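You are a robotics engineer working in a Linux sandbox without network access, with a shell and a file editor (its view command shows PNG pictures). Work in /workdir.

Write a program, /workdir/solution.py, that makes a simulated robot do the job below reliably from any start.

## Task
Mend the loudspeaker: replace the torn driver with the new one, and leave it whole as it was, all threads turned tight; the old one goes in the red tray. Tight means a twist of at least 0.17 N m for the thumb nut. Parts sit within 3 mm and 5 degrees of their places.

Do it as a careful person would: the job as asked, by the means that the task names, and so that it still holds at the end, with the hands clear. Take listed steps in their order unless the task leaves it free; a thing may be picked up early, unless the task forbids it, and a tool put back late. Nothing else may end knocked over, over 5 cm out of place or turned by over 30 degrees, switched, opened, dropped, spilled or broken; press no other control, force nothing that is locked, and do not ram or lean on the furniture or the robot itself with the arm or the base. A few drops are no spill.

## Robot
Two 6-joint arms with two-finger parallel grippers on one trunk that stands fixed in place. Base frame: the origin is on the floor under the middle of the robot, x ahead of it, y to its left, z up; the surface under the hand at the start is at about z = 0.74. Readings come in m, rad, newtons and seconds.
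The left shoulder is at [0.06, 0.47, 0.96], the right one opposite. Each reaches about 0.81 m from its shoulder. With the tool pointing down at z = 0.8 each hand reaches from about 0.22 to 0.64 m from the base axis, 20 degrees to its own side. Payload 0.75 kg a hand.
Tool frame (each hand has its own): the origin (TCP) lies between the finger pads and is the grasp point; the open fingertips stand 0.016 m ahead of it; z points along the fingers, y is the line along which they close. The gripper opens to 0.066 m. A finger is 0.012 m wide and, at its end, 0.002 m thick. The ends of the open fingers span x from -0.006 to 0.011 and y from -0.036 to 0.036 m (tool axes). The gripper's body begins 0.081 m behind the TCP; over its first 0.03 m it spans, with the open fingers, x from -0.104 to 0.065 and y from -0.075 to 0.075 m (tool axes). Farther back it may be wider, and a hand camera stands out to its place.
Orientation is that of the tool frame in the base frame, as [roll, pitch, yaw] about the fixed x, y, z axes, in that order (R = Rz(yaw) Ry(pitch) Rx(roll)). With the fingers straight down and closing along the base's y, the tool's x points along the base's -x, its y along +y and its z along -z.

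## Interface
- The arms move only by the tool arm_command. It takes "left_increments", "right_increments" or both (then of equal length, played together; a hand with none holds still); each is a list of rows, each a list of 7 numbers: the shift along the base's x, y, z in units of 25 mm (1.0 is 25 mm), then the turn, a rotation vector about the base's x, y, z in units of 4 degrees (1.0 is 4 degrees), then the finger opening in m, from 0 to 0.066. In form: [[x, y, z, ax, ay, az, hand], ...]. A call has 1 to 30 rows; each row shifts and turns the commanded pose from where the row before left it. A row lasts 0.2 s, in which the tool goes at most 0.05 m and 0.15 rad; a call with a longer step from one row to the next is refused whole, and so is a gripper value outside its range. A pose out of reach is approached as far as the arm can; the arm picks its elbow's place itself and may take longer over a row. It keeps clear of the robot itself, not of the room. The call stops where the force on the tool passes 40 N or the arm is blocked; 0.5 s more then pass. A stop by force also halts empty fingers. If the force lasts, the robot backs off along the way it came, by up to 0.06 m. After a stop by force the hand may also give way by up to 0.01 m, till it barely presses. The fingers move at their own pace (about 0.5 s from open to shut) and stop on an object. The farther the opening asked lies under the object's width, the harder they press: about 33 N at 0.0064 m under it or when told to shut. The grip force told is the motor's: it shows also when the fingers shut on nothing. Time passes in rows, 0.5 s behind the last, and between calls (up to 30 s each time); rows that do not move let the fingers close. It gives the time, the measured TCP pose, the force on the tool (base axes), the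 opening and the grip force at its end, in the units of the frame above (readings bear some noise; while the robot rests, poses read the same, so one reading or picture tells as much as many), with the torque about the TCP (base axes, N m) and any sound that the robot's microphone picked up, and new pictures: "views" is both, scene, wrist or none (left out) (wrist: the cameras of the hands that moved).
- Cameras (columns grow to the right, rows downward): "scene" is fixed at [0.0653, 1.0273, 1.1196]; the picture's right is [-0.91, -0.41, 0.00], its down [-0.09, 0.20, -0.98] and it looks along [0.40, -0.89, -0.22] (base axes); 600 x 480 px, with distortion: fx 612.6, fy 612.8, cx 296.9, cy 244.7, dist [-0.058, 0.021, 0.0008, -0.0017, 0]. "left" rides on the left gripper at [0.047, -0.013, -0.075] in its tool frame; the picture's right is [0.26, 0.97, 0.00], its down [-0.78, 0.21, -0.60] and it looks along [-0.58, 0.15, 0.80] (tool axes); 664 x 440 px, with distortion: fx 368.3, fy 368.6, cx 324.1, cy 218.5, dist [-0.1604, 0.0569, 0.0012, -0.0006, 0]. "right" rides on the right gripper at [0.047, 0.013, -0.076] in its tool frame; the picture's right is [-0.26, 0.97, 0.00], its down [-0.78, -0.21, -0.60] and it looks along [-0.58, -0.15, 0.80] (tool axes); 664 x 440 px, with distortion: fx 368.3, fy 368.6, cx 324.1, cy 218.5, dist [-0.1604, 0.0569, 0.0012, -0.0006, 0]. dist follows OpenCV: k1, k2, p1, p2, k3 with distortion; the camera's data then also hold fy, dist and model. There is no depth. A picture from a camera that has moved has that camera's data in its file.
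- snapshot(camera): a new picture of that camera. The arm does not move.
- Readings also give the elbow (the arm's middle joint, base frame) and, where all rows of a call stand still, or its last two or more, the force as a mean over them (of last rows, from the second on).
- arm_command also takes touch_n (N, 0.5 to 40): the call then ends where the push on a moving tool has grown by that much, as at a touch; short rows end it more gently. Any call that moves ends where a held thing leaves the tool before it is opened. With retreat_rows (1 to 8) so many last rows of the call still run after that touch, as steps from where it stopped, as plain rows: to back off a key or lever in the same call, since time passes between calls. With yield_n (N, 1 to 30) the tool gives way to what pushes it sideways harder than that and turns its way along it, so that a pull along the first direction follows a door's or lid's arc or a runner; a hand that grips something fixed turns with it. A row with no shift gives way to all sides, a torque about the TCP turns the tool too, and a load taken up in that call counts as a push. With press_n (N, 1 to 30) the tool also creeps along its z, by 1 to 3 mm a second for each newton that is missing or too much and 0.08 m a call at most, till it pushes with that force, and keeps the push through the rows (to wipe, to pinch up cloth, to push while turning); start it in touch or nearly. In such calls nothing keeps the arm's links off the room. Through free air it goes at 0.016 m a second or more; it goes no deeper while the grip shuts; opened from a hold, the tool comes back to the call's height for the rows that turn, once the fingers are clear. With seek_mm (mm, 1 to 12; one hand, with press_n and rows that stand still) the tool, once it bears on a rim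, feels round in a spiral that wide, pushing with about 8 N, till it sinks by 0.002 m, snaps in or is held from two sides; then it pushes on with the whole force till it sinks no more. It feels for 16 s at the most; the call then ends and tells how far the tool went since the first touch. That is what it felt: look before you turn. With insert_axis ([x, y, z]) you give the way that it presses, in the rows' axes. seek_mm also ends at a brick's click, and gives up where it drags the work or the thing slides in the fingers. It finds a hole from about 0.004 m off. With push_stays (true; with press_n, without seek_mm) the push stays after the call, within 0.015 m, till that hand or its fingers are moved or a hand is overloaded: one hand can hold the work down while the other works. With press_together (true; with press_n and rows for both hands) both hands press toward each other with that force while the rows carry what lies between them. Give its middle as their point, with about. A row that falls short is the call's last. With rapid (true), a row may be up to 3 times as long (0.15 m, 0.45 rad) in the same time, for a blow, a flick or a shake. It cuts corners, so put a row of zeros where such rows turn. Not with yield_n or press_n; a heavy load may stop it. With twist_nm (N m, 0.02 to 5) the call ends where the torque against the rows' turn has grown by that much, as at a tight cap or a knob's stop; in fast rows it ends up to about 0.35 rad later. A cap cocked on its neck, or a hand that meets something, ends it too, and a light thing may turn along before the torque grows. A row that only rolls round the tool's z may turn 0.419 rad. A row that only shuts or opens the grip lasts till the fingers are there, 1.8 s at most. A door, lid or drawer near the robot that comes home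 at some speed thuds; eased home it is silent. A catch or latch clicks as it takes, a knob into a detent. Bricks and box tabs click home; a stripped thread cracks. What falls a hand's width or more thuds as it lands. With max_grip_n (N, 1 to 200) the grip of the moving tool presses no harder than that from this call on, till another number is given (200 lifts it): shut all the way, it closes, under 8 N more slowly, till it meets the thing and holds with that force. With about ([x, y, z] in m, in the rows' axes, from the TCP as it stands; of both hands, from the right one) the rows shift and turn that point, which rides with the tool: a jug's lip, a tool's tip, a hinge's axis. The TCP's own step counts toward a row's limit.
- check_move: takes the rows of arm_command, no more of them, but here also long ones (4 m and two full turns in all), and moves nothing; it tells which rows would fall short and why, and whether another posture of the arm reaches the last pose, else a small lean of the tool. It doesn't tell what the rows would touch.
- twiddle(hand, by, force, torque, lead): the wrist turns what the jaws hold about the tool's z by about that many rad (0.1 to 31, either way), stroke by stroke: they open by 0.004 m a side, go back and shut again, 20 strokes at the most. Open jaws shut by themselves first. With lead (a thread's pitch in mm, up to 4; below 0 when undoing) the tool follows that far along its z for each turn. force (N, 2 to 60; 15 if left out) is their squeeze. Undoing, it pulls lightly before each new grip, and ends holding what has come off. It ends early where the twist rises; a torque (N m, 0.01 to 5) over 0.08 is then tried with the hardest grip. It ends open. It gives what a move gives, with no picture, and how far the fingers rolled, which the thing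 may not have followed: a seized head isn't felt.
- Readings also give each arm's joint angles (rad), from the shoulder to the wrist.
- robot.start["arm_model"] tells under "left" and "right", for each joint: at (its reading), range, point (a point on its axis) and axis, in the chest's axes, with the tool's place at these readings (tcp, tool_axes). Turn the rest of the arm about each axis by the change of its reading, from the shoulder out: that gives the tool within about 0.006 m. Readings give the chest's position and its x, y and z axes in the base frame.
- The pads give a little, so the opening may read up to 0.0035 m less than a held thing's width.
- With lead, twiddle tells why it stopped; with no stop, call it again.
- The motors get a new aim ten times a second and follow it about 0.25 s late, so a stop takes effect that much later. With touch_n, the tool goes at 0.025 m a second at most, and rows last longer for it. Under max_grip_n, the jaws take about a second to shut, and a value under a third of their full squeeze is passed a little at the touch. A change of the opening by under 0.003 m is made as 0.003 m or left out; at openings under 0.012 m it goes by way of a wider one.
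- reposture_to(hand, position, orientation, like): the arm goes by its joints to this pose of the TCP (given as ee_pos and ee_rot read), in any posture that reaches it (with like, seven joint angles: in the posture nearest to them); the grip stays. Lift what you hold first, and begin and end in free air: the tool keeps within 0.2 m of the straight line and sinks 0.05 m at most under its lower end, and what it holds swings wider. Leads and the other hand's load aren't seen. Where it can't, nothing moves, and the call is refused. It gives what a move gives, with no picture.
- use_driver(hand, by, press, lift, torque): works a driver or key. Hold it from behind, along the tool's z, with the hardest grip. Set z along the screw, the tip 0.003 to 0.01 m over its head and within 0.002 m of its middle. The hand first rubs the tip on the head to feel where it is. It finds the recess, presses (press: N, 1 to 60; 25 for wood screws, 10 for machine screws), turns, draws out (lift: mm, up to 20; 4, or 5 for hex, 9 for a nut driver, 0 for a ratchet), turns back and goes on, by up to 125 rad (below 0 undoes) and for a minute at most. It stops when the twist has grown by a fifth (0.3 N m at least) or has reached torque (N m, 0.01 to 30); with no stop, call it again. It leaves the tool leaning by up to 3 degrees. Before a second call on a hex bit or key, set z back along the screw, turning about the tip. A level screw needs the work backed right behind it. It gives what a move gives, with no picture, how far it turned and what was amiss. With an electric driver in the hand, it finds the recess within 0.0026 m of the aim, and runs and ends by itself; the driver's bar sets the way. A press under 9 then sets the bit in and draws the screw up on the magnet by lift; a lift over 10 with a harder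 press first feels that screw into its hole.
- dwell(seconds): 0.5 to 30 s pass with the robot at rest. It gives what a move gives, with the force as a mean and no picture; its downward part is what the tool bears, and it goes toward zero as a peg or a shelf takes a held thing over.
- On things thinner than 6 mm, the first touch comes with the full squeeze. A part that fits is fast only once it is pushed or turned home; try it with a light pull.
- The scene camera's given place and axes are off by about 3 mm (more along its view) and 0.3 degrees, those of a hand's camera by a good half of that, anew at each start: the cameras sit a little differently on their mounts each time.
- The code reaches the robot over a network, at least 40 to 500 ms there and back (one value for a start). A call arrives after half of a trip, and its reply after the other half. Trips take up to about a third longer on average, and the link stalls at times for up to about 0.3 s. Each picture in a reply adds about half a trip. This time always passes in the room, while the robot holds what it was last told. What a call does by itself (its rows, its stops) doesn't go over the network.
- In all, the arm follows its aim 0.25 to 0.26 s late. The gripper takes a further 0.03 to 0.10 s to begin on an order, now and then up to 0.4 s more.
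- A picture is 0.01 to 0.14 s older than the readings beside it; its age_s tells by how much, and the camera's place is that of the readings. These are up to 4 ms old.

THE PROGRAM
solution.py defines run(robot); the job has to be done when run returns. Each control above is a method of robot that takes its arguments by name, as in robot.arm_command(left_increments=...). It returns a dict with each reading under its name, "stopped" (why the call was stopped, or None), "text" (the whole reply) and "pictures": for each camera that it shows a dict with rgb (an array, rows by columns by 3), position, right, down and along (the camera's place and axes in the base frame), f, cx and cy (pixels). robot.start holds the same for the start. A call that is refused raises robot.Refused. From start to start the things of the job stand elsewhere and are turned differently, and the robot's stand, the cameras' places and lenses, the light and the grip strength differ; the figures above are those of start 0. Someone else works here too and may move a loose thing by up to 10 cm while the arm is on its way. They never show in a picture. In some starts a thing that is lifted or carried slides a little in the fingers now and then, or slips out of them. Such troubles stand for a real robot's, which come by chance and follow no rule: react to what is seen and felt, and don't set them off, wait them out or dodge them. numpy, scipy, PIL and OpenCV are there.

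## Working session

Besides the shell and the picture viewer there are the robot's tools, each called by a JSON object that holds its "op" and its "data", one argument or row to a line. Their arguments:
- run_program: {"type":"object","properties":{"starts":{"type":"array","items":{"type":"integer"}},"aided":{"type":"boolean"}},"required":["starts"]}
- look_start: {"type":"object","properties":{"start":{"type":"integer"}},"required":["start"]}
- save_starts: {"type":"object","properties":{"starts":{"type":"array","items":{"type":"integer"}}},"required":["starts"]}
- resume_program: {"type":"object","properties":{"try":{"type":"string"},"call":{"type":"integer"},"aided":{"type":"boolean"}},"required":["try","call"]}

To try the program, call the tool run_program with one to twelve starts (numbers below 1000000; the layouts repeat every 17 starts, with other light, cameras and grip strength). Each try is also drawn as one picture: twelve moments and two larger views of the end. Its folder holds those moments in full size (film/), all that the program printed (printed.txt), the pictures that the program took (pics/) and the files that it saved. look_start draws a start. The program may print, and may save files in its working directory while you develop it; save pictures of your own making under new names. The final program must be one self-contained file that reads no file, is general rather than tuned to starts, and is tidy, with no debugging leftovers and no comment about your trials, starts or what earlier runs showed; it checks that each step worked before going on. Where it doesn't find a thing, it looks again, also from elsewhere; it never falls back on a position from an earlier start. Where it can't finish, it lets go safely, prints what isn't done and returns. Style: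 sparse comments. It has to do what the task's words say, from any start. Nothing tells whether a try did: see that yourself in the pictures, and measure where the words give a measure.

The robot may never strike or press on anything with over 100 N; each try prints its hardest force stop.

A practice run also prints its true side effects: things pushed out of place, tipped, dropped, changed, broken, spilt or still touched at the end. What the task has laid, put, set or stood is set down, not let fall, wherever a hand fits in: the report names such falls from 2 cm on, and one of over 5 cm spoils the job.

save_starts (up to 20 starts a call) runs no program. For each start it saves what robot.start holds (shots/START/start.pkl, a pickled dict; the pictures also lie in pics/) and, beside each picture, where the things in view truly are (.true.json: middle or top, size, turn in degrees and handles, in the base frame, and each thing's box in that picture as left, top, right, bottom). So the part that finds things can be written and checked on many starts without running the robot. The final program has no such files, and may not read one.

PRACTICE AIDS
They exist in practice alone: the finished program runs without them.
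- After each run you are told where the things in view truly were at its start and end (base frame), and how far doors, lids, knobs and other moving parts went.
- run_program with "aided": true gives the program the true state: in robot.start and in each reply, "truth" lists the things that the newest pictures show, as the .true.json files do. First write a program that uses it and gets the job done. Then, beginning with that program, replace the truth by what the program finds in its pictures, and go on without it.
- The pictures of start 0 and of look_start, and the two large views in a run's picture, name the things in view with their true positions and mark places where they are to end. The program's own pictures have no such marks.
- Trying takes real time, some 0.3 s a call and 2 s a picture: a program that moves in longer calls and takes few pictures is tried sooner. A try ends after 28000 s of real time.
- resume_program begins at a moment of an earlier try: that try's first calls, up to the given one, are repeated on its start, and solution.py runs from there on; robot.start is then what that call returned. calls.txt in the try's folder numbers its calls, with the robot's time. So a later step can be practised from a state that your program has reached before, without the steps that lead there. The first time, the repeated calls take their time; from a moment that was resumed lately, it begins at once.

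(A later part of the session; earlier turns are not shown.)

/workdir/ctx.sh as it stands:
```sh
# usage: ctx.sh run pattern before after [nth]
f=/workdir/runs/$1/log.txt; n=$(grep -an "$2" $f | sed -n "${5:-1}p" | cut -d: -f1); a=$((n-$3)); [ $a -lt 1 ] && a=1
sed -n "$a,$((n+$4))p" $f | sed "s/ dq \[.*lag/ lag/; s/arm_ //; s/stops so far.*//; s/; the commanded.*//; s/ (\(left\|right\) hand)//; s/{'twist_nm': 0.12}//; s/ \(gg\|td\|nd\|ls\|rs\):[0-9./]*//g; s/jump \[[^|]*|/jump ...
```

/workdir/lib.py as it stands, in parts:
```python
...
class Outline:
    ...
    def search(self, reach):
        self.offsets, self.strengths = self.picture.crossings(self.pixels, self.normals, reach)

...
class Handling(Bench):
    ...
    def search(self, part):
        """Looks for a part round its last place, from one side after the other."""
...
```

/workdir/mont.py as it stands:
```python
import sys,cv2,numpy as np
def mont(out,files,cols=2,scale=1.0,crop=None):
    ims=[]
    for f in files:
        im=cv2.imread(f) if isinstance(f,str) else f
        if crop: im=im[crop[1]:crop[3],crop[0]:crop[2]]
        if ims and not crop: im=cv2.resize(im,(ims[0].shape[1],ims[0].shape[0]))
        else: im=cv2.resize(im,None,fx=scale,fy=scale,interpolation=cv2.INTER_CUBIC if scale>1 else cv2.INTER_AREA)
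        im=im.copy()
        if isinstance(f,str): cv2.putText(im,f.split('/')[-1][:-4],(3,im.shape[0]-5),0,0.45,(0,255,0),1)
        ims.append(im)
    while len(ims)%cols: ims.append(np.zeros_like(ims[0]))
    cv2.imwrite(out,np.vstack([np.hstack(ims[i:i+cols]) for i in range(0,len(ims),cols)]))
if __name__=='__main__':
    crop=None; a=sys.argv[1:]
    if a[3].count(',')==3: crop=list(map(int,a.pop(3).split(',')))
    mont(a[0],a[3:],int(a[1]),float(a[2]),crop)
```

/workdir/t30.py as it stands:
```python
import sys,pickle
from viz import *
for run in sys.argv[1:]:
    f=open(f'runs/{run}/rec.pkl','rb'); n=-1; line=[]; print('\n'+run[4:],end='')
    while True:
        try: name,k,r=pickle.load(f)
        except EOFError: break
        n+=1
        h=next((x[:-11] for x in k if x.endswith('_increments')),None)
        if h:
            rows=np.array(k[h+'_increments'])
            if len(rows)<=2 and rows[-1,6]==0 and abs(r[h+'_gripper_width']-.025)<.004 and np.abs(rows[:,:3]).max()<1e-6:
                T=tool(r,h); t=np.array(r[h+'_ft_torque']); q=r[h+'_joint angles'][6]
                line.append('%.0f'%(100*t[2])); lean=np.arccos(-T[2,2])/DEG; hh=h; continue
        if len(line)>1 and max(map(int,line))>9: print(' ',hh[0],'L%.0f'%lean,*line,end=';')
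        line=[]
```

View /workdir/v/m.png

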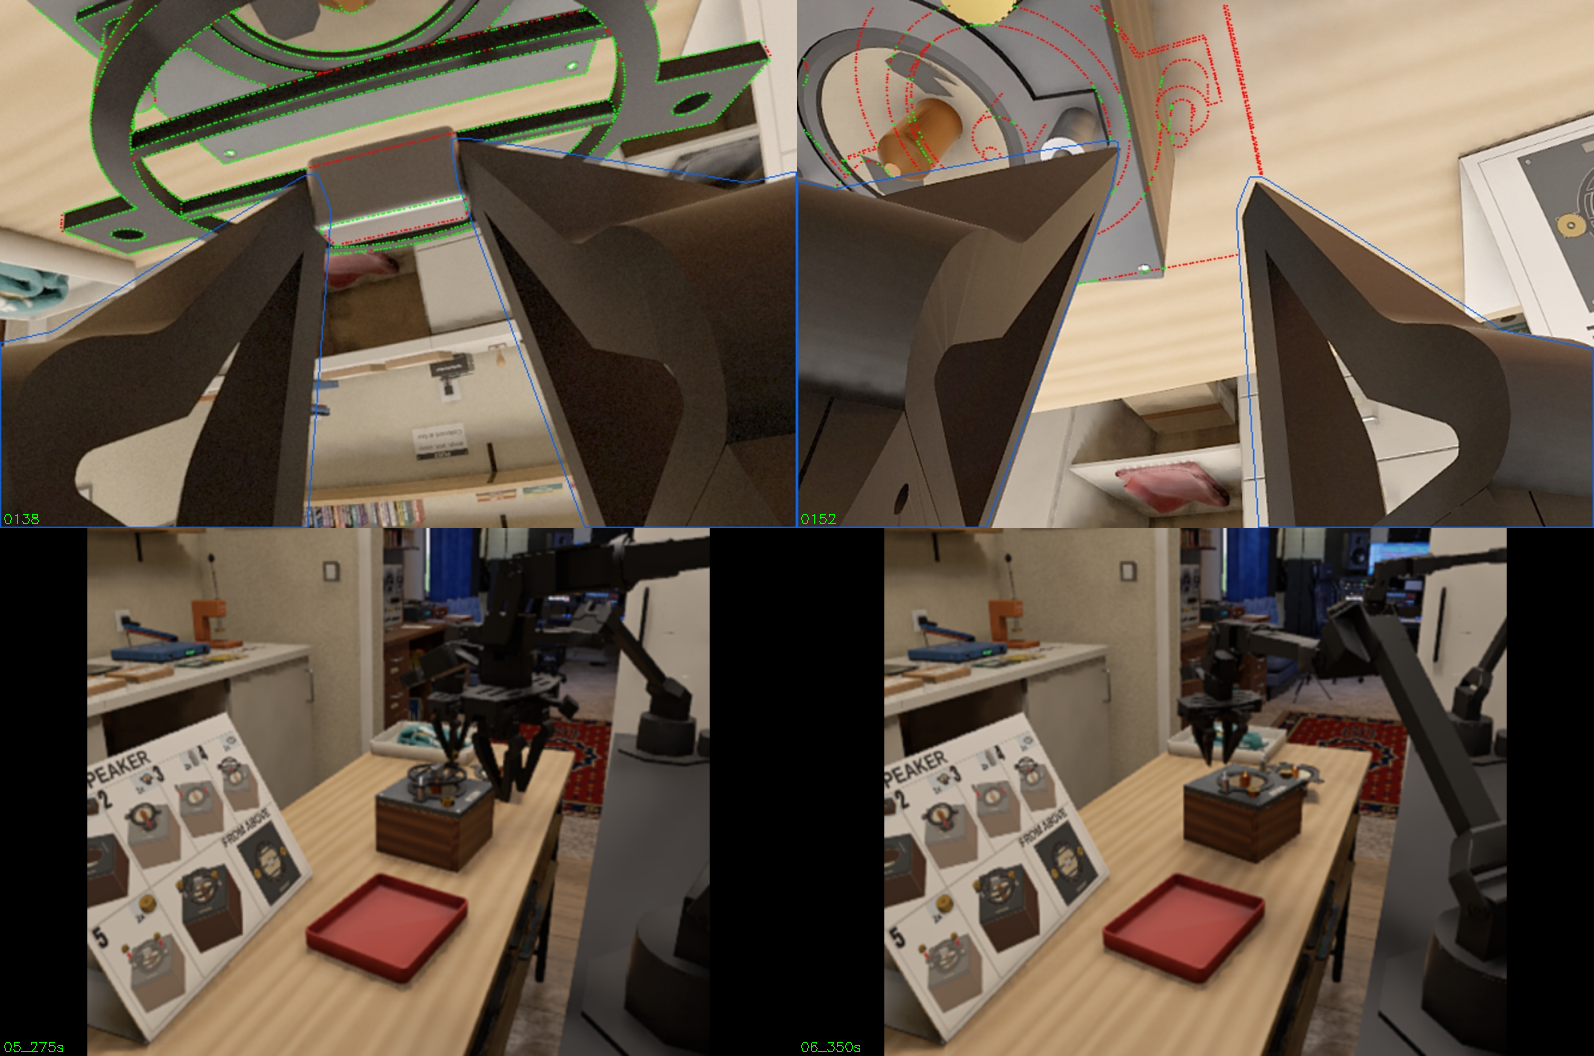

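```bash
cd /workdir && W=190 sh ctx.sh 040_start30 "fingers are off" 42 3
```

```text
 #539 t798 r n26 d[-6.2 -1.5 -0.2] r1 -> [397.2 -70.1 901.7] F[ 1.1 1.1 -0.8] T[0.05, -0.05, -0.03] w35.7 g0
 look #540 r 2.2s cab 0.65/356 jump [ 1.13 -2.52 -0.00] ln:0.68/34 rn:0.69/170 turns 1.90
 spin 2.43 -> 1.90 miss [ 2.4 -4.5 -2.1] lean 2.1 slack 68 swing 1.04 cab [ 1. -2.3 -1.4]
 #541 t799 r n1 d[ 4.8 -1.4 -4. ] r1 -> [402. -69.9 900.9] F[ 2.6 3.3 -0.4] T[-0.05, 0.05, 0.01] w35.7 g0
 corr [ 0.3 2.1 -0. 2.4 -4.5 -2.1] > [ 0.3 3.1 -0.7 -1. -0.8 -1.4] cmd [ -9. 8. 0. -0. -12. -17.] got [ -7. -1. 6. -0. -23. -19.] lag [ -9. -0. -34. 0. 8. -13.]
 #542 t800 r n1 d[-0.1 -1.3 -1.7] r0 -> [402. -70.4 900.9] F[ 1.2 0.8 -0.5] T[0.08, -0.02, 0.0] w35.7 g0
 corr [ 0.3 3.1 -0.7 -1. -0.8 -1.4] > [ 0.3 3. -0.7 -0.6 -0.4 -1.4] cmd [-1. 3. 0. -0. 4. 0.] got [-0. 1. -1. -1. 3. -1.] lag [-10. 2. -33. 1. 9. -11.]
 #543 t800 r n1 d[-0.1 -0.2 -2.1] r0 -> [401.9 -70.5 901.1] F[1.7 1.7 1.1] T[-0.01, 0.06, 0.0] w35.7 g0
 corr [ 0.3 3. -0.7 -0.6 -0.4 -1.4] > [ 0.4 2.9 -0.8 -0.4 -0.4 -1.6] cmd [-0. 4. 0. -0. -0. 0.] got [ 1. 0. -1. -2. 2. 1.] lag [-10. 6. -32. 3. 8. -12.]
 #544 t808 r n26 d[-5.8 0.9 7.5] r1 -> [396.2 -72.9 901. ] F[ 0.8 0.8 -1. ] T[-0.07, -0.04, 0.01] w35.7 g0
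 look #545 r 1.6s cab 0.65/342 jump [ 0.95 -3.08 -0.12] ln:0.68/33 rn:0.70/170 turns 1.20
 spin 1.90 -> 1.20 miss [ 2. -3.2 -1.9] lean 2.4 slack 72 swing 1.04 cab [ 0.8 -2.9 -2. ]
 #546 t809 r n1 d[ 4.1 -0.2 -2.7] r1 -> [398.8 -72.3 901.3] F[ 0.7 0.7 -1.9] T[-0.1, 0.03, -0.03] w35.7 g0
 corr [ 0.5 2.4 -0. 2. -3.2 -1.9] > [ 0.4 3. -1. -0.2 -1.5 -2.3] cmd [ -6. 5. 0. -0. -14. -16.] got [ -4. -1. 1. 1. -12. -22.] lag [ -9. -1. -34. -0. -1. -8.]
 #547 t810 r n1 d[ 1. -1.2 -2.5] r1 -> [399.3 -72.7 901.4] F[-1.7 -1.9 0.3] T[-0.01, 0.02, 0.02] w35.7 g0
 corr [ 0.4 3. -1. -0.2 -1.5 -2.3] > [ 0.3 3. -0.3 -0.3 -0.9 -2.4] cmd [-3. 5. 0. -0. -0. 15.] got [-2. -0. -0. 1. 0. 10.] lag [-10. 4. -34. -2. -1. -3.]
 #548 t810 r n1 d[ 0.5 -0.8 -2.7] r0 -> [401.7 -73.8 901.4] F[-0.7 -2.1 -0.2] T[-0.01, -0.04, 0.03] w35.7 g0
 corr [ 0.3 3. -0.3 -0.3 -0.9 -2.4] > [ 0.4 3.2 -0.3 -1. 1.7 -2.4] cmd [-2. 5. 0. -0. -0. -7.] got [-5. 1. -1. -0. -2. -5.] lag [ -7. 8. -33. -2. 1. -5.]
 #549 t812 r n3 d[-5.7 -1.9 -4.6] r4 -> [396.6 -77.6 899.1] F[-3.8 -3.3 -0.8] T[0.02, -0.09, -0.01] w35.7 g0
 miss [ 5.8 -0.1 -0. ] [-0.1 -0.4 0.5] lag [ -4. 19. -46. 1. 9. -5.] slack 66 load 0.83
 #550 t812 r n1 d[4.8 6.1 0.1] r2 -> [400.8 -72.4 899.6] F[-2.7 -2.9 -0.1] T[-0.09, 0.09, -0.01] w35.7 g0
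 corr [-0.1 -0.4 0.5 5.8 -0.1 -0. ] > [-0.1 1.2 0.2 -1.2 -0. -0.7] cmd [ 0. -0. 0. -0. -39. -11.] got [ -0. 3. -8. -0. -24. -5.] lag [ -4. 16. -38. 1. -6. -10.]
 #551 t819 r n26 d[-5.7 -3.9 10.9] r0 -> [394.4 -74.5 899.9] F[-1.1 -0.5 -2.2] T[0.06, -0.09, 0.01] w35.7 g0
 look #552 r 1.8s cab 0.66/347 jump [ 1.51 -3.51 -0.02] ln:0.68/33 rn:0.65/171 turns 0.65
 spin 1.20 -> 0.65 miss [ 1.2 -4.2 -1.2] lean 0.6 slack 68 swing 1.04 cab [ 1.2 -3.2 -1.9]
 #553 t820 r n3 d[-6.4 -2.1 0.1] r21 -> [391.8 -76.3 899.3] F[ 6.5 5.7 -1.4] T[-0.06, 0.08, 0.02] w36.0 g1
 #554 t821 r n1 d[7.4 1.4 0.2] r2 -> [394.6 -74. 899.4] F[2. 2.7 0. ] T[-0.05, 0.02, -0.02] w35.7 g0
 corr [-0. 0.4 0. 4.5 -4.8 -0.5] > [ 0.1 1.4 -0.4 0.8 -4. -0.7] cmd [-10. -0. 0. -0. -29. -19.] got [ -1. -0. -0. -1. -17. -8.] lag [-11. -12. -26. 3. -6. -9.]
 #555 t822 r n1 d[ 3.4 -2.1 0. ] r0 -> [398.6 -76.9 899.5] F[-0.9 -0.2 -1.3] T[-0.09, 0.06, -0.01] w35.7 g0
 corr [ 0.1 1.4 -0.4 0.8 -4. -0.7] > [ 0.1 1.6 -0.3 0.4 1. -0.8] cmd [-8. -0. 0. -0. -3. -6.] got [-10. -1. 1. 0. -3. -8.] lag [ -9. -12. -27. 2. -6. -7.]
 #556 t825 r n11 d[-6.7 -1.6 -0.6] r1 -> [394. -78.3 898.2] F[ 2.3 2.1 -1.1] T[0.01, -0.02, -0.01] w35.7 g0
 look #557 r 1.7s cab 0.60/444 jump [ 1.08 -0.27 -0.11] ln:0.67/37 rn:0.65/166 turns 0.65
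 spin 0.65 -> 0.65 miss [ 4.6 -2.6 0.4] lean 1.1 slack 74 swing 1.04 cab [ 0.9 -0.3 -0.1]
 #558 t826 r n1 d[5.7 2.6 0.3] r2 -> [397.5 -75.1 898.6] F[ 3.5 3.4 -0.7] T[-0.06, 0.04, 0.04] w35.7 g0
 corr [ 0.1 1.1 -0. 4.6 -2.6 0.4] > [ 0.2 2.6 -0.9 -0.3 -1.8 -0. ] cmd [ -6. -0. 0. -0. -29. -13.] got [ -1. -2. 2. -2. -26. -17.] lag [-10. -10. -31. 3. 2. -7.]
 #559 t827 r n1 d[ 1.4 -1.2 0. ] r1 -> [400.4 -76.4 898.4] F[ 3.3 4.2 -0.4] T[0.01, 0.06, -0.02] w35.7 g0
 corr [ 0.2 2.6 -0.9 -0.3 -1.8 -0. ] > [ 0.1 2.8 -0. -1.3 1.3 0.1] cmd [-3. -0. 0. -0. -0. 13.] got [-6. 0. 0. 1. -5. 10.] lag [ -7. -10. -32. 1. 7. -4.]
 #560 t828 r n1 d[-2. -0. -0.2] r1 -> [398. -76.8 898.4] F[ 1.2 2.5 -0.8] T[0.04, -0.05, -0.02] w35.7 g0
 corr [ 0.1 2.8 -0. -1.3 1.3 0.1] > [-0.3 2.4 -0.1 0.6 -0.4 0.1] cmd [ -0. -0. 0. 8. 6. -12.] got [ 0. -1. 1. 8. 8. -4.] lag [ -7. -9. -32. 2. 5. -11.]
 #561 t831 r n11 d[-5.6 -1.3 -1.3] r0 -> [392.3 -79.3 897.3] F[ 0.9 0.5 -1. ] T[-0.05, 0.05, -0.02] w35.7 g0
 look #562 r 1.7s cab 0.61/443 jump [ 0.32 -0.49 -0.13] ln:0.66/39 rn:0.65/166 turns 0.57
 spin 0.65 -> 0.57 miss [ 6. -3.6 1.1] lean 1.6 slack 77 swing 1.04 cab [ 0.3 -0.5 -0. ]
PRINT Trying again, as the fingers are off the right nut
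 #563 t833 r n2 d[0. 0. 0.] r0 -> [392.4 -79.1 897.7] F[ 1.2 1.5 -0.9] T[-0.03, 0.07, -0.02] w35.7 g0
 #564 t834 r n4 d[-2.1 -3.2 37.8] r1 -> [389.6 -82.3 930.6] F[ 0.3 0.3 -2. ] T[0.04, -0.03, 0.0] w35.7 g0
 miss [ 4.2 -0.4 -5.3] [ 0. 0.3 -0.3] lag [ -7. -11. -44. 1. 9. -2.] slack 73 load 0.79
```

```bash
cd /workdir && W=190 sh ctx.sh 040_start30 "left sleeve is not" 5 8;echo; W=190 sh ctx.sh 040_start30 "guard is not" 7 8; echo; W=190 sh ctx.sh 040_start26 "left nut is not" 5 8; echo;  W=190 sh ctx.sh 040_start32 "left nut is not" 5 8
```

```text
--- grasp left sleeve right cost 52 lean 26 rel -0 heading 38 gap 4.9 slack 84 load 0.84 0.7s
 #393 t591 repo r n1 d[0 0 0] r0 -> [ 272.6 -408.2 1022.4] F[2.1 0.8 0.5] T[0.02, -0.06, -0.01] w27.0 g0
 #394 t594 l n13 d[ 90.7 -361.4 -89. ] r65 -> [356. 40.3 926.4] F[-2.7 3.8 -0.2] T[-0.07, -0.05, 0.0] w32.2 g0
 miss [-1.4 2.3 2.8] [0.3 0.3 0.1] lag [ 0. -9. -20. -0. 10. 3.] slack 58 load 0.82
 look #395 l 1.9s cab 0.71/356 jump [ -0.27 -2.10 -0.12] ln:0.67/129 rn:0.71/80
PRINT Trying again, as the left sleeve is not where it should be
 #396 t596 l n2 d[0. 0. 0.] r0 -> [356.2 40.3 926.5] F[-2. 3. -0.3] T[-0.06, 0.0, 0.0] w27.3 g0
 look #397 l 1.4s cab 0.69/349 jump [ -0.02 -0.04 -0.01] ln:0.68/129 rn:0.71/69
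 #398 t598 l n6 d[-15. 12.9 11.6] r28 -> [342.5 52.8 930.4] F[ 2.7 -5.2 0.7] T[0.05, 0.06, -0.02] w66.0 g0
 miss [-0.7 -0.3 -0.1] [-0.1 -0.2 0. ] lag [ -2. -39. 5. -1. -11. -2.] slack 72 load 0.79
 look #399 l 1.5s cab 0.72/409 jump [ 0.25 -0.38 -0.37] ln:0.70/108 rn:0.76/80

 #432 t631 repo l n1 d[0 0 0] r0 -> [ 269.3 398.8 1023.6] F[ 1. -1. 0.5] T[0.05, 0.07, 0.04] w27.0 g0
 #433 t637 r n28 d[115.4 -61.4 -98. ] r49 -> [ 381.5 -469.5 921.7] F[-2.3 0.2 0.2] T[0.01, 0.09, 0.05] w47.1 g0
 miss [ 5.7 -1.1 4.7] [ 0.2 -0.9 -0.1] lag [ -6. 0. -17. 11. 1. -9.] slack 266 load 0.40
 look #434 r 1.5s cab 0.60/20 jump [ -0.00 0.00 0.00]
 #435 t639 r n6 d[ -2.7 4.5 -130.2] r3 -> [ 383.6 -465.1 795.5] F[ 0.2 -0.3 0.5] T[0.02, 0.08, 0.09] w47.1 g0
 miss [-0.7 1.2 0. ] [0.2 0. 0.2] lag [ -5. -2. 0. 9. -1. -10.] slack 302 load 0.49
 look #436 r 2.3s cab 0.72/39 jump [ -8.60 0.39 -3.48]
PRINT Trying again, as the guard is not where it should be
 #437 t641 r n2 d[0. 0. 0.] r0 -> [ 383.7 -464.6 795.5] F[ 0.6 -0.4 1.3] T[0.0, 0.06, 0.07] w43.1 g0
 #438 t644 r n11 d[ 2.8 -7.1 137.2] r3 -> [ 381.7 -472.2 923. ] F[ 0.7 -1.1 -2.2] T[0.01, -0.1, -0.03] w43.1 g0
 miss [1.4 1.6 0.2] [ 0.5 -0. 0.2] lag [ -3. -16. -20. 4. 7. -5.] slack 268 load 0.39
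 look #439 r 2.1s cab 0.00/0 jump [ 0.00 0.00 0.00] 
 #440 t650 r n28 d[-66.5 17.7 12.5] r64 -> [ 318.9 -455.8 942.9] F[2.7 0.1 0.2] T[0.04, -0.09, -0.02] w66.0 g0
 miss [ 1.9 -0. -1.7] [0.2 0.4 0.1] lag [-1. -4. -9. 1. 3. -3.] slack 288 load 0.30
 look #441 r 1.5s cab 0.00/0 jump [ -0.00 0.00 -0.00] 

--- grasp left nut right cost 74 lean 30 rel -0 heading 16 gap 0.7 slack 47 load 0.91 0.5s
 #446 t787 repo r n1 d[0 0 0] r0 -> [ 274.4 -401.4 1020.2] F[ 1.9 -0.2 0.6] T[-0.06, 0.07, 0.02] w36.0 g0
 #447 t790 l n14 d[ 165.4 -367.9 -90.4] r32 -> [432.5 40.8 923.9] F[-2.9 3. -0.6] T[-0.13, -0.01, 0.01] w40.8 g0
 miss [ 0.4 1. -0.2] [-0.1 0.4 -0.2] lag [ 1. 1. -28. 2. 9. 5.] slack 61 load 0.83
 look #448 l 1.8s cab 0.75/374 jump [ -0.44 0.05 0.02] ln:0.11/130
PRINT Trying again, as the left nut is not where it should be
 #449 t792 l n2 d[0. 0. 0.] r0 -> [433.2 40.2 923.9] F[-3.5 3.7 -0.8] T[-0.14, -0.07, 0.0] w36.8 g0
 look #450 l 1.8s cab 0.75/372 jump [ 0.02 -0.04 0.04]
 #451 t793 l n4 d[-20. 12.9 4.5] r13 -> [415. 53.6 928.6] F[-3.9 5. -1.7] T[-0.07, -0.07, 0.01] w65.6 g0
 miss [ 0.4 -0.6 0.2] [ 0. -0. -0.2] lag [ -2. -4. -21. 3. 7. 4.] slack 41 load 0.86
 look #452 l 1.8s cab 0.65/360 jump [ -0.22 -0.16 -0.46] rn:0.74/62

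--- grasp left nut right cost 91 lean 42 rel -0 heading 32 gap 0.4 slack 46 load 0.93 0.2s
 #505 t913 repo r n1 d[0 0 0] r0 -> [ 266.9 -402.8 1019.3] F[1.6 1.2 1.7] T[-0.03, 0.02, 0.0] w36.4 g0
 #506 t916 l n12 d[ 149.1 -299.1 -88.9] r25 -> [416.4 107.7 926. ] F[-3.5 2.6 -0.8] T[-0.08, -0.03, 0.03] w40.0 g0
 miss [-1.5 0.1 0.1] [ 0.1 0.4 -0.5] lag [ -2. -5. -16. -1. 3. 5.] slack 69 load 0.80
 look #507 l 1.5s cab 0.67/286 jump [ -0.09 0.05 -0.30] ln:0.18/125
PRINT Trying again, as the left nut is not where it should be
 #508 t918 l n2 d[0. 0. 0.] r0 -> [416.9 107.1 926.5] F[-3. 3.1 -0.4] T[-0.04, -0.02, 0.03] w37.1 g0
 look #509 l 1.7s cab 0.68/258 jump [ 0.26 0.12 0.02]
 #510 t919 l n3 d[-20.6 15.9 15.3] r3 -> [397.2 122.5 931. ] F[ 4.2 -4.2 -0.6] T[0.06, 0.09, 0.0] w65.9 g0
 miss [-0.1 0.2 0.8] [ 0. -0. 0.] lag [ -2. -34. -4. 2. -1. 3.] slack 89 load 0.75
 look #511 l 1.9s cab 0.64/335 jump [ -0.12 -0.49 -0.15] rn:0.74/70
```

```bash
cd /workdir && python3 mont.py v/m.png 2 0.8 runs/040_start30/ov/0395.jpg runs/040_start26/ov/0448.jpg runs/040_start32/ov/0507.jpg runs/040_start32/ov/0511.jpg; grep -a "RECOVER" -A4 runs/040_start32/log.txt | cut -c1-150; grep -a "look #395" runs/040_start30/log.txt; grep -a "TRUTH thumb\|=====" runs/040_start32/log.txt | head -12
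```

```text
RECOVER left nut baffle [-0.11 -0.17  2.21 | 422.15 105.92 850.10]
     TRUTH thumb nut [0.418, 0.105, 0.857] 164.0 0
     TRUTH thumb nut [0.469, -0.024, 0.888] -105.0 0
     TRUTH loudspeaker cabinet [0.467, 0.043, 0.816] -88.0 0
--- grasp left nut left cost 21 lean 0 rel -0 heading -43 gap 3.4 slack 78 load 0.82 0.7s
  look #395 l 1.9s cab 0.71/356 jump [-0.04 -0.02  0.07 |  -0.27  -2.10  -0.12] ln:0.67/129 rn:0.71/80 ls:0.22/91 rs:0.62/45 nd:0.75/565
===== 0 take_off_nut left nut
     TRUTH thumb nut [0.412, 0.122, 0.857] 160.0 0
     TRUTH thumb nut [0.46, -0.013, 0.888] -92.0 0
===== 1 take_off_nut right nut
     TRUTH thumb nut [0.411, 0.118, 0.857] 160.0 0
     TRUTH thumb nut [0.408, -0.016, 0.857] -51.0 0
===== 2 take_off_guard guard
===== 3 take_off_sleeve left sleeve
===== 4 take_off_sleeve right sleeve
===== 5 hand_over torn driver
===== 6 discard torn driver
===== 7 put_on new driver
```

View /workdir/v/m.png

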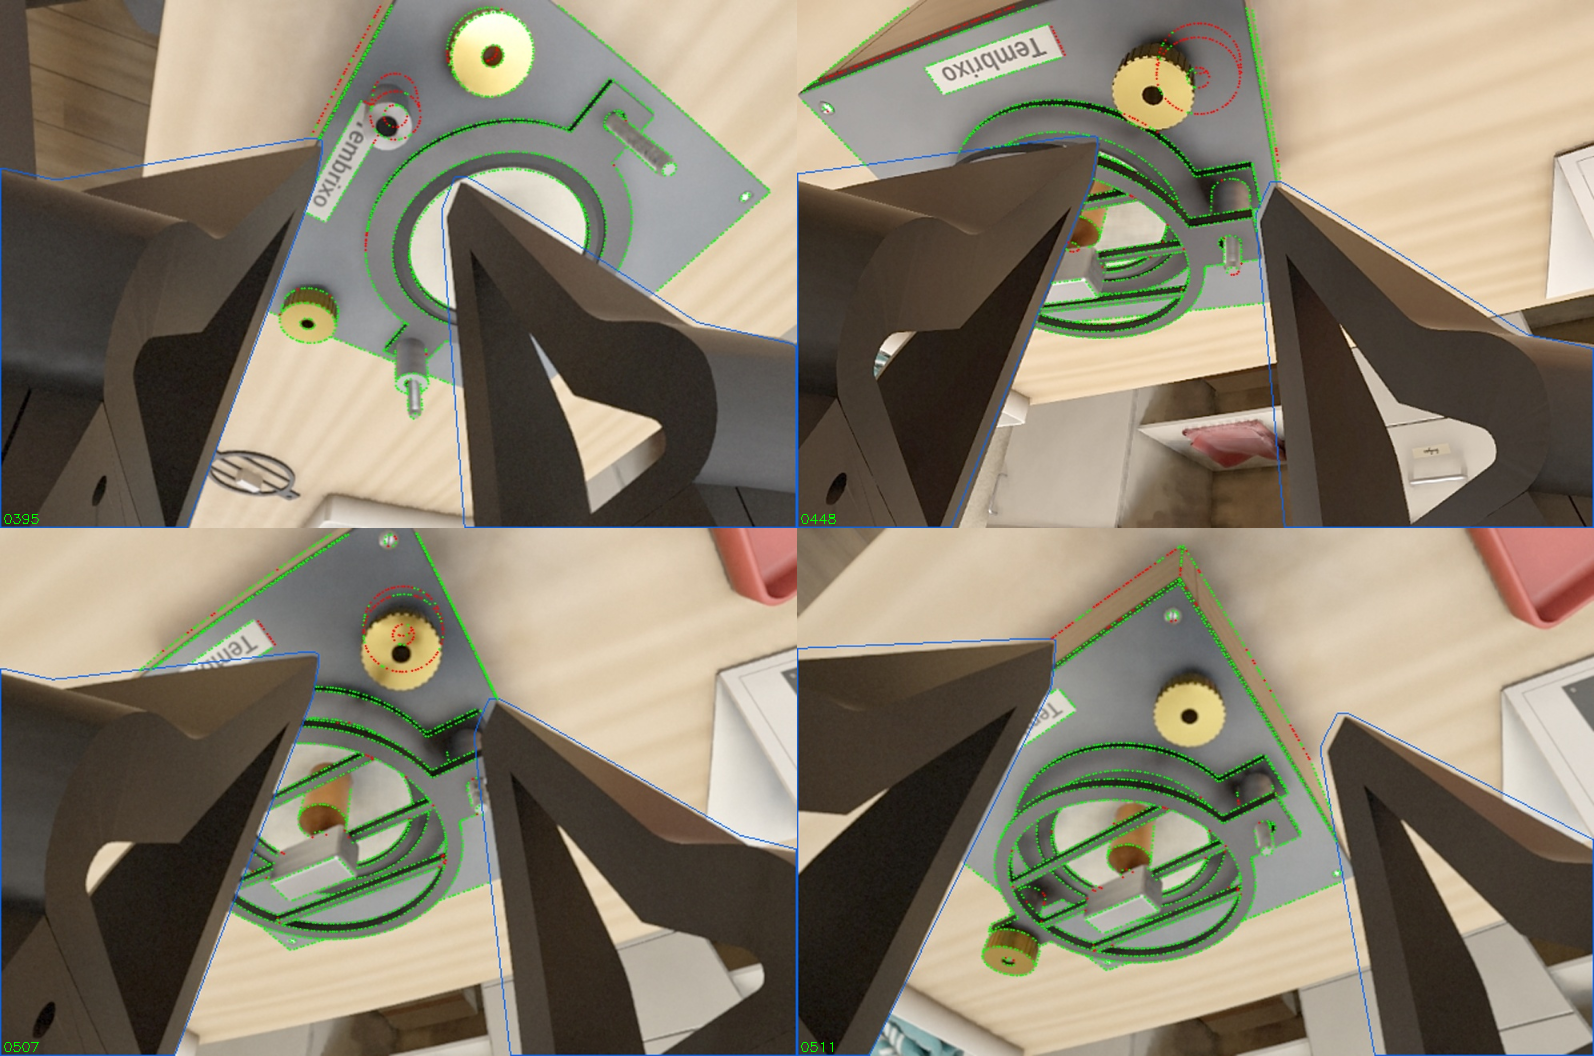

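```bash
cd /workdir && cat > t36.py <<'E'
import re,glob,sys,numpy as np
np.set_printoptions(precision=2,suppress=True,linewidth=150)
rows=[]
for f in sorted(sum([glob.glob(f'runs/{p}*/log.txt') for p in sys.argv[1:]],[])):
    L=open(f,errors='ignore').read().split('\n'); step=None; miss=None; per={}; yaw=0
    for l in L:
        if l.startswith('====='): step=int(l.split()[1]); miss=None
        m=re.search(r'TRUTH loudspeaker cabinet \[.*\] ([\d.-]+)',l)
        if m: yaw=np.radians((float(m.group(1))+180)%180-90)
        m=re.match(r'\s+#\d+ t\d+ \w+ (\w) n(\d+) d\[([^\]]*)\].*-> \[([^\]]*)\]',l)
        if m: arm=m.group(1); prev=globals().get('pos'); pos=np.array(m.group(4).split(),float); cmd=np.array(m.group(3).split(),float); n=int(m.group(2))
        m=re.match(r'\s+corr \[[^\]]*\] > \[([^\]]*)\]',l)
        if m: miss=np.array(m.group(1).split(),float)[3:]
        m=re.match(r'\s+miss \[([^\]]*)\]',l)
        if m: miss=np.array(m.group(1).split(),float)
        m=re.match(r'\s+spin ([\d.-]+) -> ([\d.-]+) miss \[([^\]]*)\] lean ([\d.]+) .* cab \[([^\]]*)\]',l)
        if m:
            c=np.array(m.group(5).split(),float); sy=67 if step in(0,12) else -67
            d=np.array([c[0]-np.radians(c[2])*sy,c[1]]); R=lambda a:np.array([[np.cos(a),-np.sin(a)],[np.sin(a),np.cos(a)]])
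            az=np.arctan2(pos[1]-(470 if arm=='l' else -470),pos[0]-60)
            d=R(-az)@R(yaw)@d; h=R(-az)@(pos-prev)[:2]; cm=R(-az)@cmd[:2]
            after=np.array(m.group(3).split(),float)
            if miss is not None and n>20:
                rows.append(np.r_[step,d,miss[:2],h,cm,float(m.group(4)),float(m.group(1)),after[:2]]); per.setdefault(step,[]).append(np.r_[d,miss[:2]])
            miss=after
    print(f.split('/')[1][4:],*[f'| {k}: {np.sum(v,0)[:2].round()}' for k,v in per.items()])
r=np.array(rows)
for st in 0,1,11,12:
    s=r[r[:,0]==st]; print(st,len(s),'mean d',s[:,1:3].mean(0),'sd',s[:,1:3].std(0),'miss',s[:,3:5].mean(0),s[:,3:5].std(0),'hand',s[:,5:7].mean(0))
    A=np.c_[s[:,3:5],s[:,7:9],s[:,9]/10,np.ones(len(s))]; x=np.linalg.lstsq(A,s[:,1:3],rcond=None)[0]; print('   out',x[:,0],'side',x[:,1],'res',(s[:,1:3]-A@x).std(0))
E
python3 t36.py 038 040
```

```text
start1 | 0: [-1.  5.] | 1: [-3. -2.] | 11: [ 3. -6.] | 12: [-1.  2.]
start11 | 0: [-1.  5.] | 1: [-2. -1.] | 11: [ 0. -2.] | 12: [4. 3.]
start12 | 0: [ 2. 12.] | 1: [ 3. -5.] | 11: [-3. -0.] | 12: [-1.  1.]
start14 | 0: [-0.  7.] | 1: [ 2. -3.] | 11: [ 3. -6.] | 12: [-2.  0.]
start15 | 0: [2. 5.] | 1: [ 1. -4.] | 11: [ 1. -9.] | 12: [2. 1.]
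start16 | 0: [ 6. 11.] | 1: [15.  4.] | 11: [ 5. -2.] | 12: [3. 2.]
start2 | 0: [1. 7.] | 1: [-0. -2.] | 11: [-6.  1.] | 12: [1. 2.]
start3 | 0: [-2.  3.] | 1: [ 1. -2.] | 11: [ 2. -5.] | 12: [0. 3.]
start5 | 0: [2. 7.] | 1: [ 21. -12.] | 11: [ 5. -8.] | 12: [-1.  2.]
start6 | 0: [ 1. 17.] | 1: [-0. -2.] | 11: [  7. -16.] | 12: [ 2. 11.]
start7 | 0: [ 6. 18.] | 1: [ 1. -3.] | 11: [ 2. -7.] | 12: [0. 2.]
start8 | 0: [0. 5.] | 1: [-1. -1.] | 11: [-1. -2.] | 12: [19.  0.]
start18 | 0: [-1. 13.] | 1: [-4. -4.] | 11: [ 3. -6.] | 12: [-0.  2.]
start20 | 0: [ 2. 13.] | 1: [ 6. -5.] | 11: [ 0. -2.] | 12: [0. 3.]
start22 | 0: [ 2. 11.] | 1: [-0. -2.] | 11: [ 2. -6.] | 12: [3. 4.]
start23 | 0: [ 5. 26.] | 1: [-2. -1.] | 11: [  4. -12.] | 12: [-1.  2.]
start24 | 0: [1. 9.] | 1: [ 2. -5.] | 11: [ 0. -5.] | 12: [2. 3.]
start25 | 0: [5. 8.] | 1: [ 3. -2.] | 11: [ 2. -3.] | 12: [10.  4.]
start26 | 0: [ 9. 21.] | 1: [ 1. -3.] | 11: [ 2. -5.] | 12: [-2.  2.]
start27 | 0: [ 6. 17.] | 1: [ 1. -3.]
start30 | 0: [ 4. 15.] | 1: [-5. -4.] | 11: [-22.   2.] | 12: [3. 3.]
start31 | 0: [-4.  4.] | 1: [ 1. -3.] | 11: [-3. -2.] | 12: [-1.  4.]
start32 | 0: [4. 6.] | 1: [-3. -3.] | 11: [-1. -8.] | 12: [1. 2.]
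start33 | 0: [ 6. 13.] | 1: [ 16. -11.] | 11: [-2. -6.] | 12: [-3.  2.]
0 388 mean d [0.14 0.66] sd [0.41 0.6 ] miss [0.02 0.03] [0.64 0.53] hand [0.11 0.48]
   out [-0.11 -0.15  0.06 -0.   -0.14  0.24] side [-0.36 -0.2  -0.   -0.04 -0.28  0.89] res [0.37 0.51]
1 449 mean d [ 0.12 -0.17] sd [0.66 0.57] miss [-0.07 -0.34] [0.67 0.51] hand [0.37 0.21]
   out [-0.19 -0.21 -0.   -0.05  0.21 -0.  ] side [ 0.12 -0.18 -0.02  0.01 -0.01 -0.22] res [0.63 0.56]
11 231 mean d [ 0.02 -0.5 ] sd [0.71 0.64] miss [-0.02  0.06] [0.69 0.55] hand [-0.03 -0.27]
   out [-0.24  0.08  0.2  -0.19  0.06 -0.06] side [ 0.32 -0.17 -0.09  0.1   0.04 -0.47] res [0.49 0.55]
12 305 mean d [0.13 0.2 ] sd [0.48 0.36] miss [-0.    0.13] [0.73 0.52] hand [ 0. -0.]
   out [-0.14  0.12  0.   -0.08  0.14 -0.03] side [-0.11  0.01 -0.04 -0.   -0.11  0.31] res [0.45 0.35]
```

```bash
cd /workdir && grep -a "=====\|PRINT\|stopped\|RECOVER" runs/040_start24/log.txt | cut -c1-170 | sed 's/d\[.*stopped/stopped/'; W=190 sh ctx.sh 040_start24 "fingers missed" 16 6;  W=190 sh ctx.sh 040_start24 "right sleeve is not" 10 6; grep -a heard runs/040*/log.txt | sed 's/.*heard/heard/' | cut -c1-60 | sort | uniq -c | sort -rn | head
```

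```text
===== 0 take_off_nut left nut
===== 1 take_off_nut right nut
  #66 t166 arm_ r n26 stopped in row 5 (right hand): the held thing left the to
PRINT Trying again, as the right arm fell short: stopped in row 5 (right hand): the held thing left the tool; the commanded pose is now the measured one
RECOVER right nut studs [ 0.04 -0.07 -2.69 | 409.00 -62.36 880.69]
PRINT Trying again, as the fingers missed the right nut
RECOVER right nut studs [ 0.01  0.15 -1.29 | 413.23 -62.79 886.46]
===== 2 take_off_guard guard
===== 3 take_off_sleeve left sleeve
===== 4 take_off_sleeve right sleeve
===== 5 hand_over torn driver
===== 6 discard torn driver
===== 7 put_on new driver
===== 8 put_on right sleeve
PRINT Trying again, as the right sleeve is not where it should be
RECOVER right sleeve baffle [ 0.03 -0.02 -1.05 | 344.55 -19.50 852.16]
===== 9 put_on left sleeve
===== 10 put_on guard
===== 11 screw_on right nut
  #426 t744 arm_ r n26 stopped in row 2 (right hand): the held thing left the t
PRINT Trying again, as the right arm fell short: stopped in row 2 (right hand): the held thing left the tool; the commanded pose is now the measured one
RECOVER right nut studs [-0.16  0.02 -1.21 | 412.91 -61.04 889.19]
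  #463 t833 arm_ r n26 stopped in row 4 (right hand): the held thing left the to
PRINT Trying again, as the right arm fell short: stopped in row 4 (right hand): the held thing left the tool; the commanded pose is now the measured one
RECOVER right nut studs [ 0.21 -0.15  0.44 | 417.09 -64.10 885.16]
===== 12 screw_on left nut
PRINT DONE
 #119 t311 r n4 d[ 0.3 0.4 32.6] r1 -> [416.1 -63.4 935.4] F[ 0.1 0.1 -1.9] T[0.06, -0.06, 0.0] w35.8 g0
 miss [ 0.4 -0. -0.1] [ 0. -0.4 0.1] lag [ -0. -43. -5. -2. -8. 2.] slack 35 load 0.86
--- grasp right nut right cost 24 lean 0 rel -0 heading 44 gap 8.9 slack 45 load 0.86 1.1s
 #120 t314 r n3 d[ 0.6 1.5 -3.2] r6 -> [417.8 -60.3 936.4] F[ 4.7 5.6 -0.3] T[-0.06, 0.03, 0.04] w40.8 g0
 miss [-1.8 -0.3 -3.5] [ 0.2 0.6 -0.1] lag [ -4. -40. 3. 6. -6. 3.] slack 36 load 0.86
 look #121 r 2.2s cab 0.75/244 jump [ -0.47 0.57 0.20] rn:0.67/147 turns 6.37
 sink from [ -1.5 -0.7 -24.4]
 #122 t316 r n4 d[ -1.1 -0.4 -33.9] r3 -> [416.4 -60.6 919. ] F[1. 0.4 1.4] T[-0.04, 0.03, -0.01] w36.8 g0
 miss [ 0.4 -0.5 1.4] [-0.4 0.2 0.2] lag [ -2. -1. -12. 0. 7. 2.] slack 41 load 0.86
 #123 t316 r n1 d[-0.2 -0.2 -4. ] r0 -> [415.5 -61.7 913.5] F[0.4 0.4 1.5] T[-0.08, 0.04, 0.0] w36.8 g0
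 #124 t317 r n1 d[ 2. 2.2 -1.9] r1 -> [416.2 -61.1 908.7] F[-1.3 -2.2 -0.3] T[-0.04, 0.05, 0.0] w36.8 g0
 corr [-0.3 -0.6 0.2 1.6 -0.4 -2. ] > [-0.3 -0.7 -0.1 0.8 -0.3 2.8] cmd [ 0. 4. 0. 0. -16. -10.] got [-0. 9. -0. 0. -7. -5.] lag [ -2. -9. -13. 1. -5. -2.]
 sink True [0.8 0.4 3.1]
 #125 t318 r n1 d[ 0.8 0.9 19.4] r2 -> [417.5 -59.9 913.5] F[2.9 4.1 0. ] T[-0.08, 0.05, 0.03] w36.8 g0
 corr [-0.3 -0.7 -0.1 0.8 -0.3 3.1] > [-0.3 0. -0.3 -1.2 -0.1 -1.7] cmd [ -0. -36. 0. 0. -0. -0.] got [ 0. -6. -5. -1. -2. -4.] lag [ -2. -38. -8. 2. -3. 2.]
 #126 t320 r n2 d[0. 0. 0.] r0 -> [419.9 -60.6 918.6] F[2.2 3.1 0.2] T[0.06, -0.06, -0.01] w0.0 g25
PRINT Trying again, as the fingers missed the right nut
 #127 t321 r n2 d[0. 0. 0.] r0 -> [420.1 -60.8 918.8] F[ 1.9 2.4 -0.5] T[0.0, 0.05, -0.02] w37.0 g0
 #128 t323 r n4 d[-0.1 -0.1 24. ] r1 -> [419.8 -60.6 935.3] F[ 0.6 -0.5 -1.9] T[0.07, -0.04, 0.04] w37.0 g0
 miss [-0.2 -0.4 0.2] [-0. -0.1 0.1] lag [ 2. -41. -9. 1. -1. -1.] slack 35 load 0.87
 look #129 r 3.5s cab 0.72/247 jump [ -0.35 -0.29 -0.07] ln:0.75/11
 #130 t325 r n3 d[-19.4 -13.3 -5.6] r6 -> [402. -72.9 936.5] F[3.6 5. 0.9] T[-0.05, 0.05, -0.04] w65.9 g0
 miss [-0.7 1.3 -1.1] [ 0.2 0.1 -0.1] lag [ 4. -37. 2. -1. -4. -1.] slack 53 load 0.83
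=== CHECKPOINT 7 at call 291, wall 1193 {'reposture_to': 29, 'arm_command': 911, 'snapshot': 199}
===== 8 put_on right sleeve
--- grasp right sleeve left cost 41 lean 20 rel -0 heading -16 gap 5.3 slack 77 load 0.84 0.7s
--- grasp right sleeve right cost 0 lean 0 rel -0 heading 59 gap 7.0 slack 61 load 0.85 0.0s
 #292 t583 r n8 d[-65.5 -22.2 -21.4] r40 -> [347.4 -19.1 935.9] F[-0.6 -3. -0.4] T[0.04, -0.03, -0.02] w32.3 g0
 miss [-1.8 1.1 0.9] [-0.1 0. 0. ] lag [ 1. -17. 1. -0. -5. 0.] slack 43 load 0.85
 look #293 r 1.7s cab 0.73/354 jump [ 2.87 1.47 -0.21] ln:0.70/19 rn:0.70/124
PRINT Trying again, as the right sleeve is not where it should be
 #294 t585 r n2 d[0. 0. 0.] r0 -> [347.5 -19. 935.9] F[-2.1 -3.4 -0.8] T[0.04, 0.01, -0.03] w27.4 g0
 look #295 r 1.5s cab 0.71/365 jump [ 0.16 -0.07 -0.08] rn:0.70/125
 #296 t587 r n3 d[-12.7 -12.9 9.6] r2 -> [333.6 -31.4 935.1] F[3.3 5.2 0.9] T[-0.1, 0.04, -0.02] w65.9 g0
 miss [-1.5 -0.5 -0. ] [0. 0.1 0. ] lag [ 0. -38. 2. -4. -4. 2.] slack 60 load 0.81
 look #297 r 2.4s cab 0.71/482 jump [ 0.52 0.34 0.09] ln:0.75/77 rn:0.70/114
```

```bash
cd /workdir && W=190 sh ctx.sh 040_start20 "fingers are off" 9 1;  W=190 sh ctx.sh 040_start33 "fingers are off" 9 1; python3 t30.py $(cd runs; ls -d 040*) | cut -c1-160 | tail -30
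```

```text
 look #544 l 1.8s cab 0.61/315 jump [ -0.18 0.13 0.13] ln:0.62/168 rn:0.57/27 turns 0.41
 #545 t1018 l n5 d[ 0.2 0.3 -1.7] r55 -> [474. 29.7 893.2] F[-6.4 6.8 -0.7] T[0.05, 0.03, -0.12] w35.3 g0
 #546 t1019 l n3 d[ 2.1 -2.4 13.4] r3 -> [477.1 23.1 900.1] F[ 2.1 -1.4 -1.1] T[0.02, -0.05, -0.04] w36.0 g0
 miss [-3.1 -1.9 -0.6] [-0.1 0.8 0.2] lag [ -1. -42. -1. 5. -3. -2.] slack 18 load 0.93
 #547 t1020 l n1 d[-4. 1.8 -1.1] r1 -> [473.3 24.8 898.5] F[ 2.2 -2.1 -1.3] T[-0.04, -0.08, 0.02] w36.0 g0
 corr [-0.1 0.8 0.2 -3.1 -1.9 -0.6] > [ 0.4 -0.1 0.1 0.8 -0. 1. ] cmd [-0. -0. 0. 9. 21. -0.] got [-0. -3. 8. 9. 12. -2.] lag [ -1. -39. -9. 5. 6. -1.]
 #548 t1022 l n2 d[0. 0. 0.] r0 -> [475.4 30.1 898.6] F[ 1.7 -0.9 -1. ] T[0.06, 0.06, 0.06] w0.0 g26
 #549 t1023 l n2 d[0. 0. 0.] r0 -> [471.6 25.6 899.7] F[ 0.3 -0.2 -1. ] T[0.0, 0.0, 0.0] w36.0 g0
 look #550 l 1.9s cab 0.80/138 jump [ 10.25 -0.51 -0.09] ln:0.62/139 rt:0.48/59 turns 0.42
PRINT Trying again, as the fingers are off the left nut
 #551 t1025 l n2 d[0. 0. 0.] r0 -> [471.7 25.6 900.6] F[ 0.5 -0.5 -0.7] T[0.08, 0.06, -0.01] w36.0 g0
 spin 2.33 -> 2.78 miss [ 0.9 0.1 -2.3] lean 9.8 slack 23 swing 0.59 cab [-0. -0.7 0.3]
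 #92 t232 l n27 d[-0.3 -1. 2. ] r0 -> [469. 37.6 910.2] F[-4.5 4.2 -1.8] T[-0.04, -0.04, -0.03] w36.4 g0
 look #93 l 3.3s cab 0.82/203 jump [ 0.35 0.21 -1.04] rn:0.75/161 turns 3.08
 spin 2.78 -> 3.08 miss [ -0.3 0.4 -10.5] lean 10.3 slack 21 swing 0.59 cab [0.4 0.1 0.1]
 #94 t234 l n1 d[ -0.6 0.6 -19.3] r2 -> [468.3 37.3 896.2] F[0.9 0.8 1.5] T[0.08, 0.07, 0.03] w36.4 g0
 corr [ -0.4 1.3 -0.1 -0.3 0.4 -10.5] > [-0.5 0.4 0.1 0.1 1.1 3.7] cmd [-0. 33. 0. -0. -4. -0.] got [ -1. 18. 11. -0. -15. 1.] lag [ 1. -8. 1. 0. -3. 6.]
 #95 t242 l n27 d[ 1.1 -2. 12.6] r1 -> [461.5 29.3 898.4] F[ 2.1 -6.5 2.2] T[0.05, 0.05, 0.03] w36.6 g0
 look #96 l 2.2s cab 0.85/184 jump [ -6.95 -1.32 -0.02] rn:0.73/189 turns 3.56
 spin 3.08 -> 3.56 miss [-10. 1.9 1.7] lean 9.6 slack 21 swing 0.80 cab [-6.8 -1.1 -5.1]
PRINT Trying again, as the fingers are off the right nut
 #97 t244 l n2 d[0. 0. 0.] r0 -> [461.5 29.3 898.5] F[ 0. -2.9 -0.4] T[-0.05, 0.01, 0.06] w36.6 g1

start18  r L2 1 2 -1 5 2 3 4 5 6 12;  r L2 0 15 20 25 24 30 34;  l L14 6 3 4 10 11 20 31;  l L14 8 38 30;
start20  r L0 -5 6 1 3 3 1 5 12 15 23 27 26 33 32;  l L16 5 13 16 20 21 32 30 33;
start22  r L3 -3 10 14 21 22 12 21 29 33 33;  l L5 0 0 0 3 8 10 18 23 32 32;
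start23  r L5 -4 5 1 4 6 3 1 -1 7 13 16;  r L4 6 23 34 28;  l L14 2 6 4 7 18 23 24;  l L14 6 29 25 15 25 37;
start24  r L1 -1 5 4 4 1 5 19 18 29 30 34;  l L3 -6 11 17 18 30 33;
start25  r L4 2 4 5 8 5 6 7 11 18 27 36;  r L22 -1 5 5 13;  r L22 9 17 22 31 31 30;
start26  r L3 -6 8 15 20 21 14 32 26 31 33;  l L11 5 4 11 22 22 29 31 32;
start27
start30  r L5 -3 2 4 11 8 14 20 27 34 32;  l L1 5 2 3 2 6 7 12 22 24 30 33;
start31  r L4 1 3 5 3 1 5 1 4 8 13 23 25 30;  r L5 -3 31 29 29 35;  l L8 0 8 8 19 21 29 34;
start32  r L9 -1 6 2 6 11 14 17;  r L9 -1 24 28 34;  l L2 -1 6 5 8 20 19 13 29 32 36;
start33  l L10 -1 5 4 6 17 20 24 30 35;  l L3 5 6 1 2 4 10 15 25 17 18 25 29 34;
```

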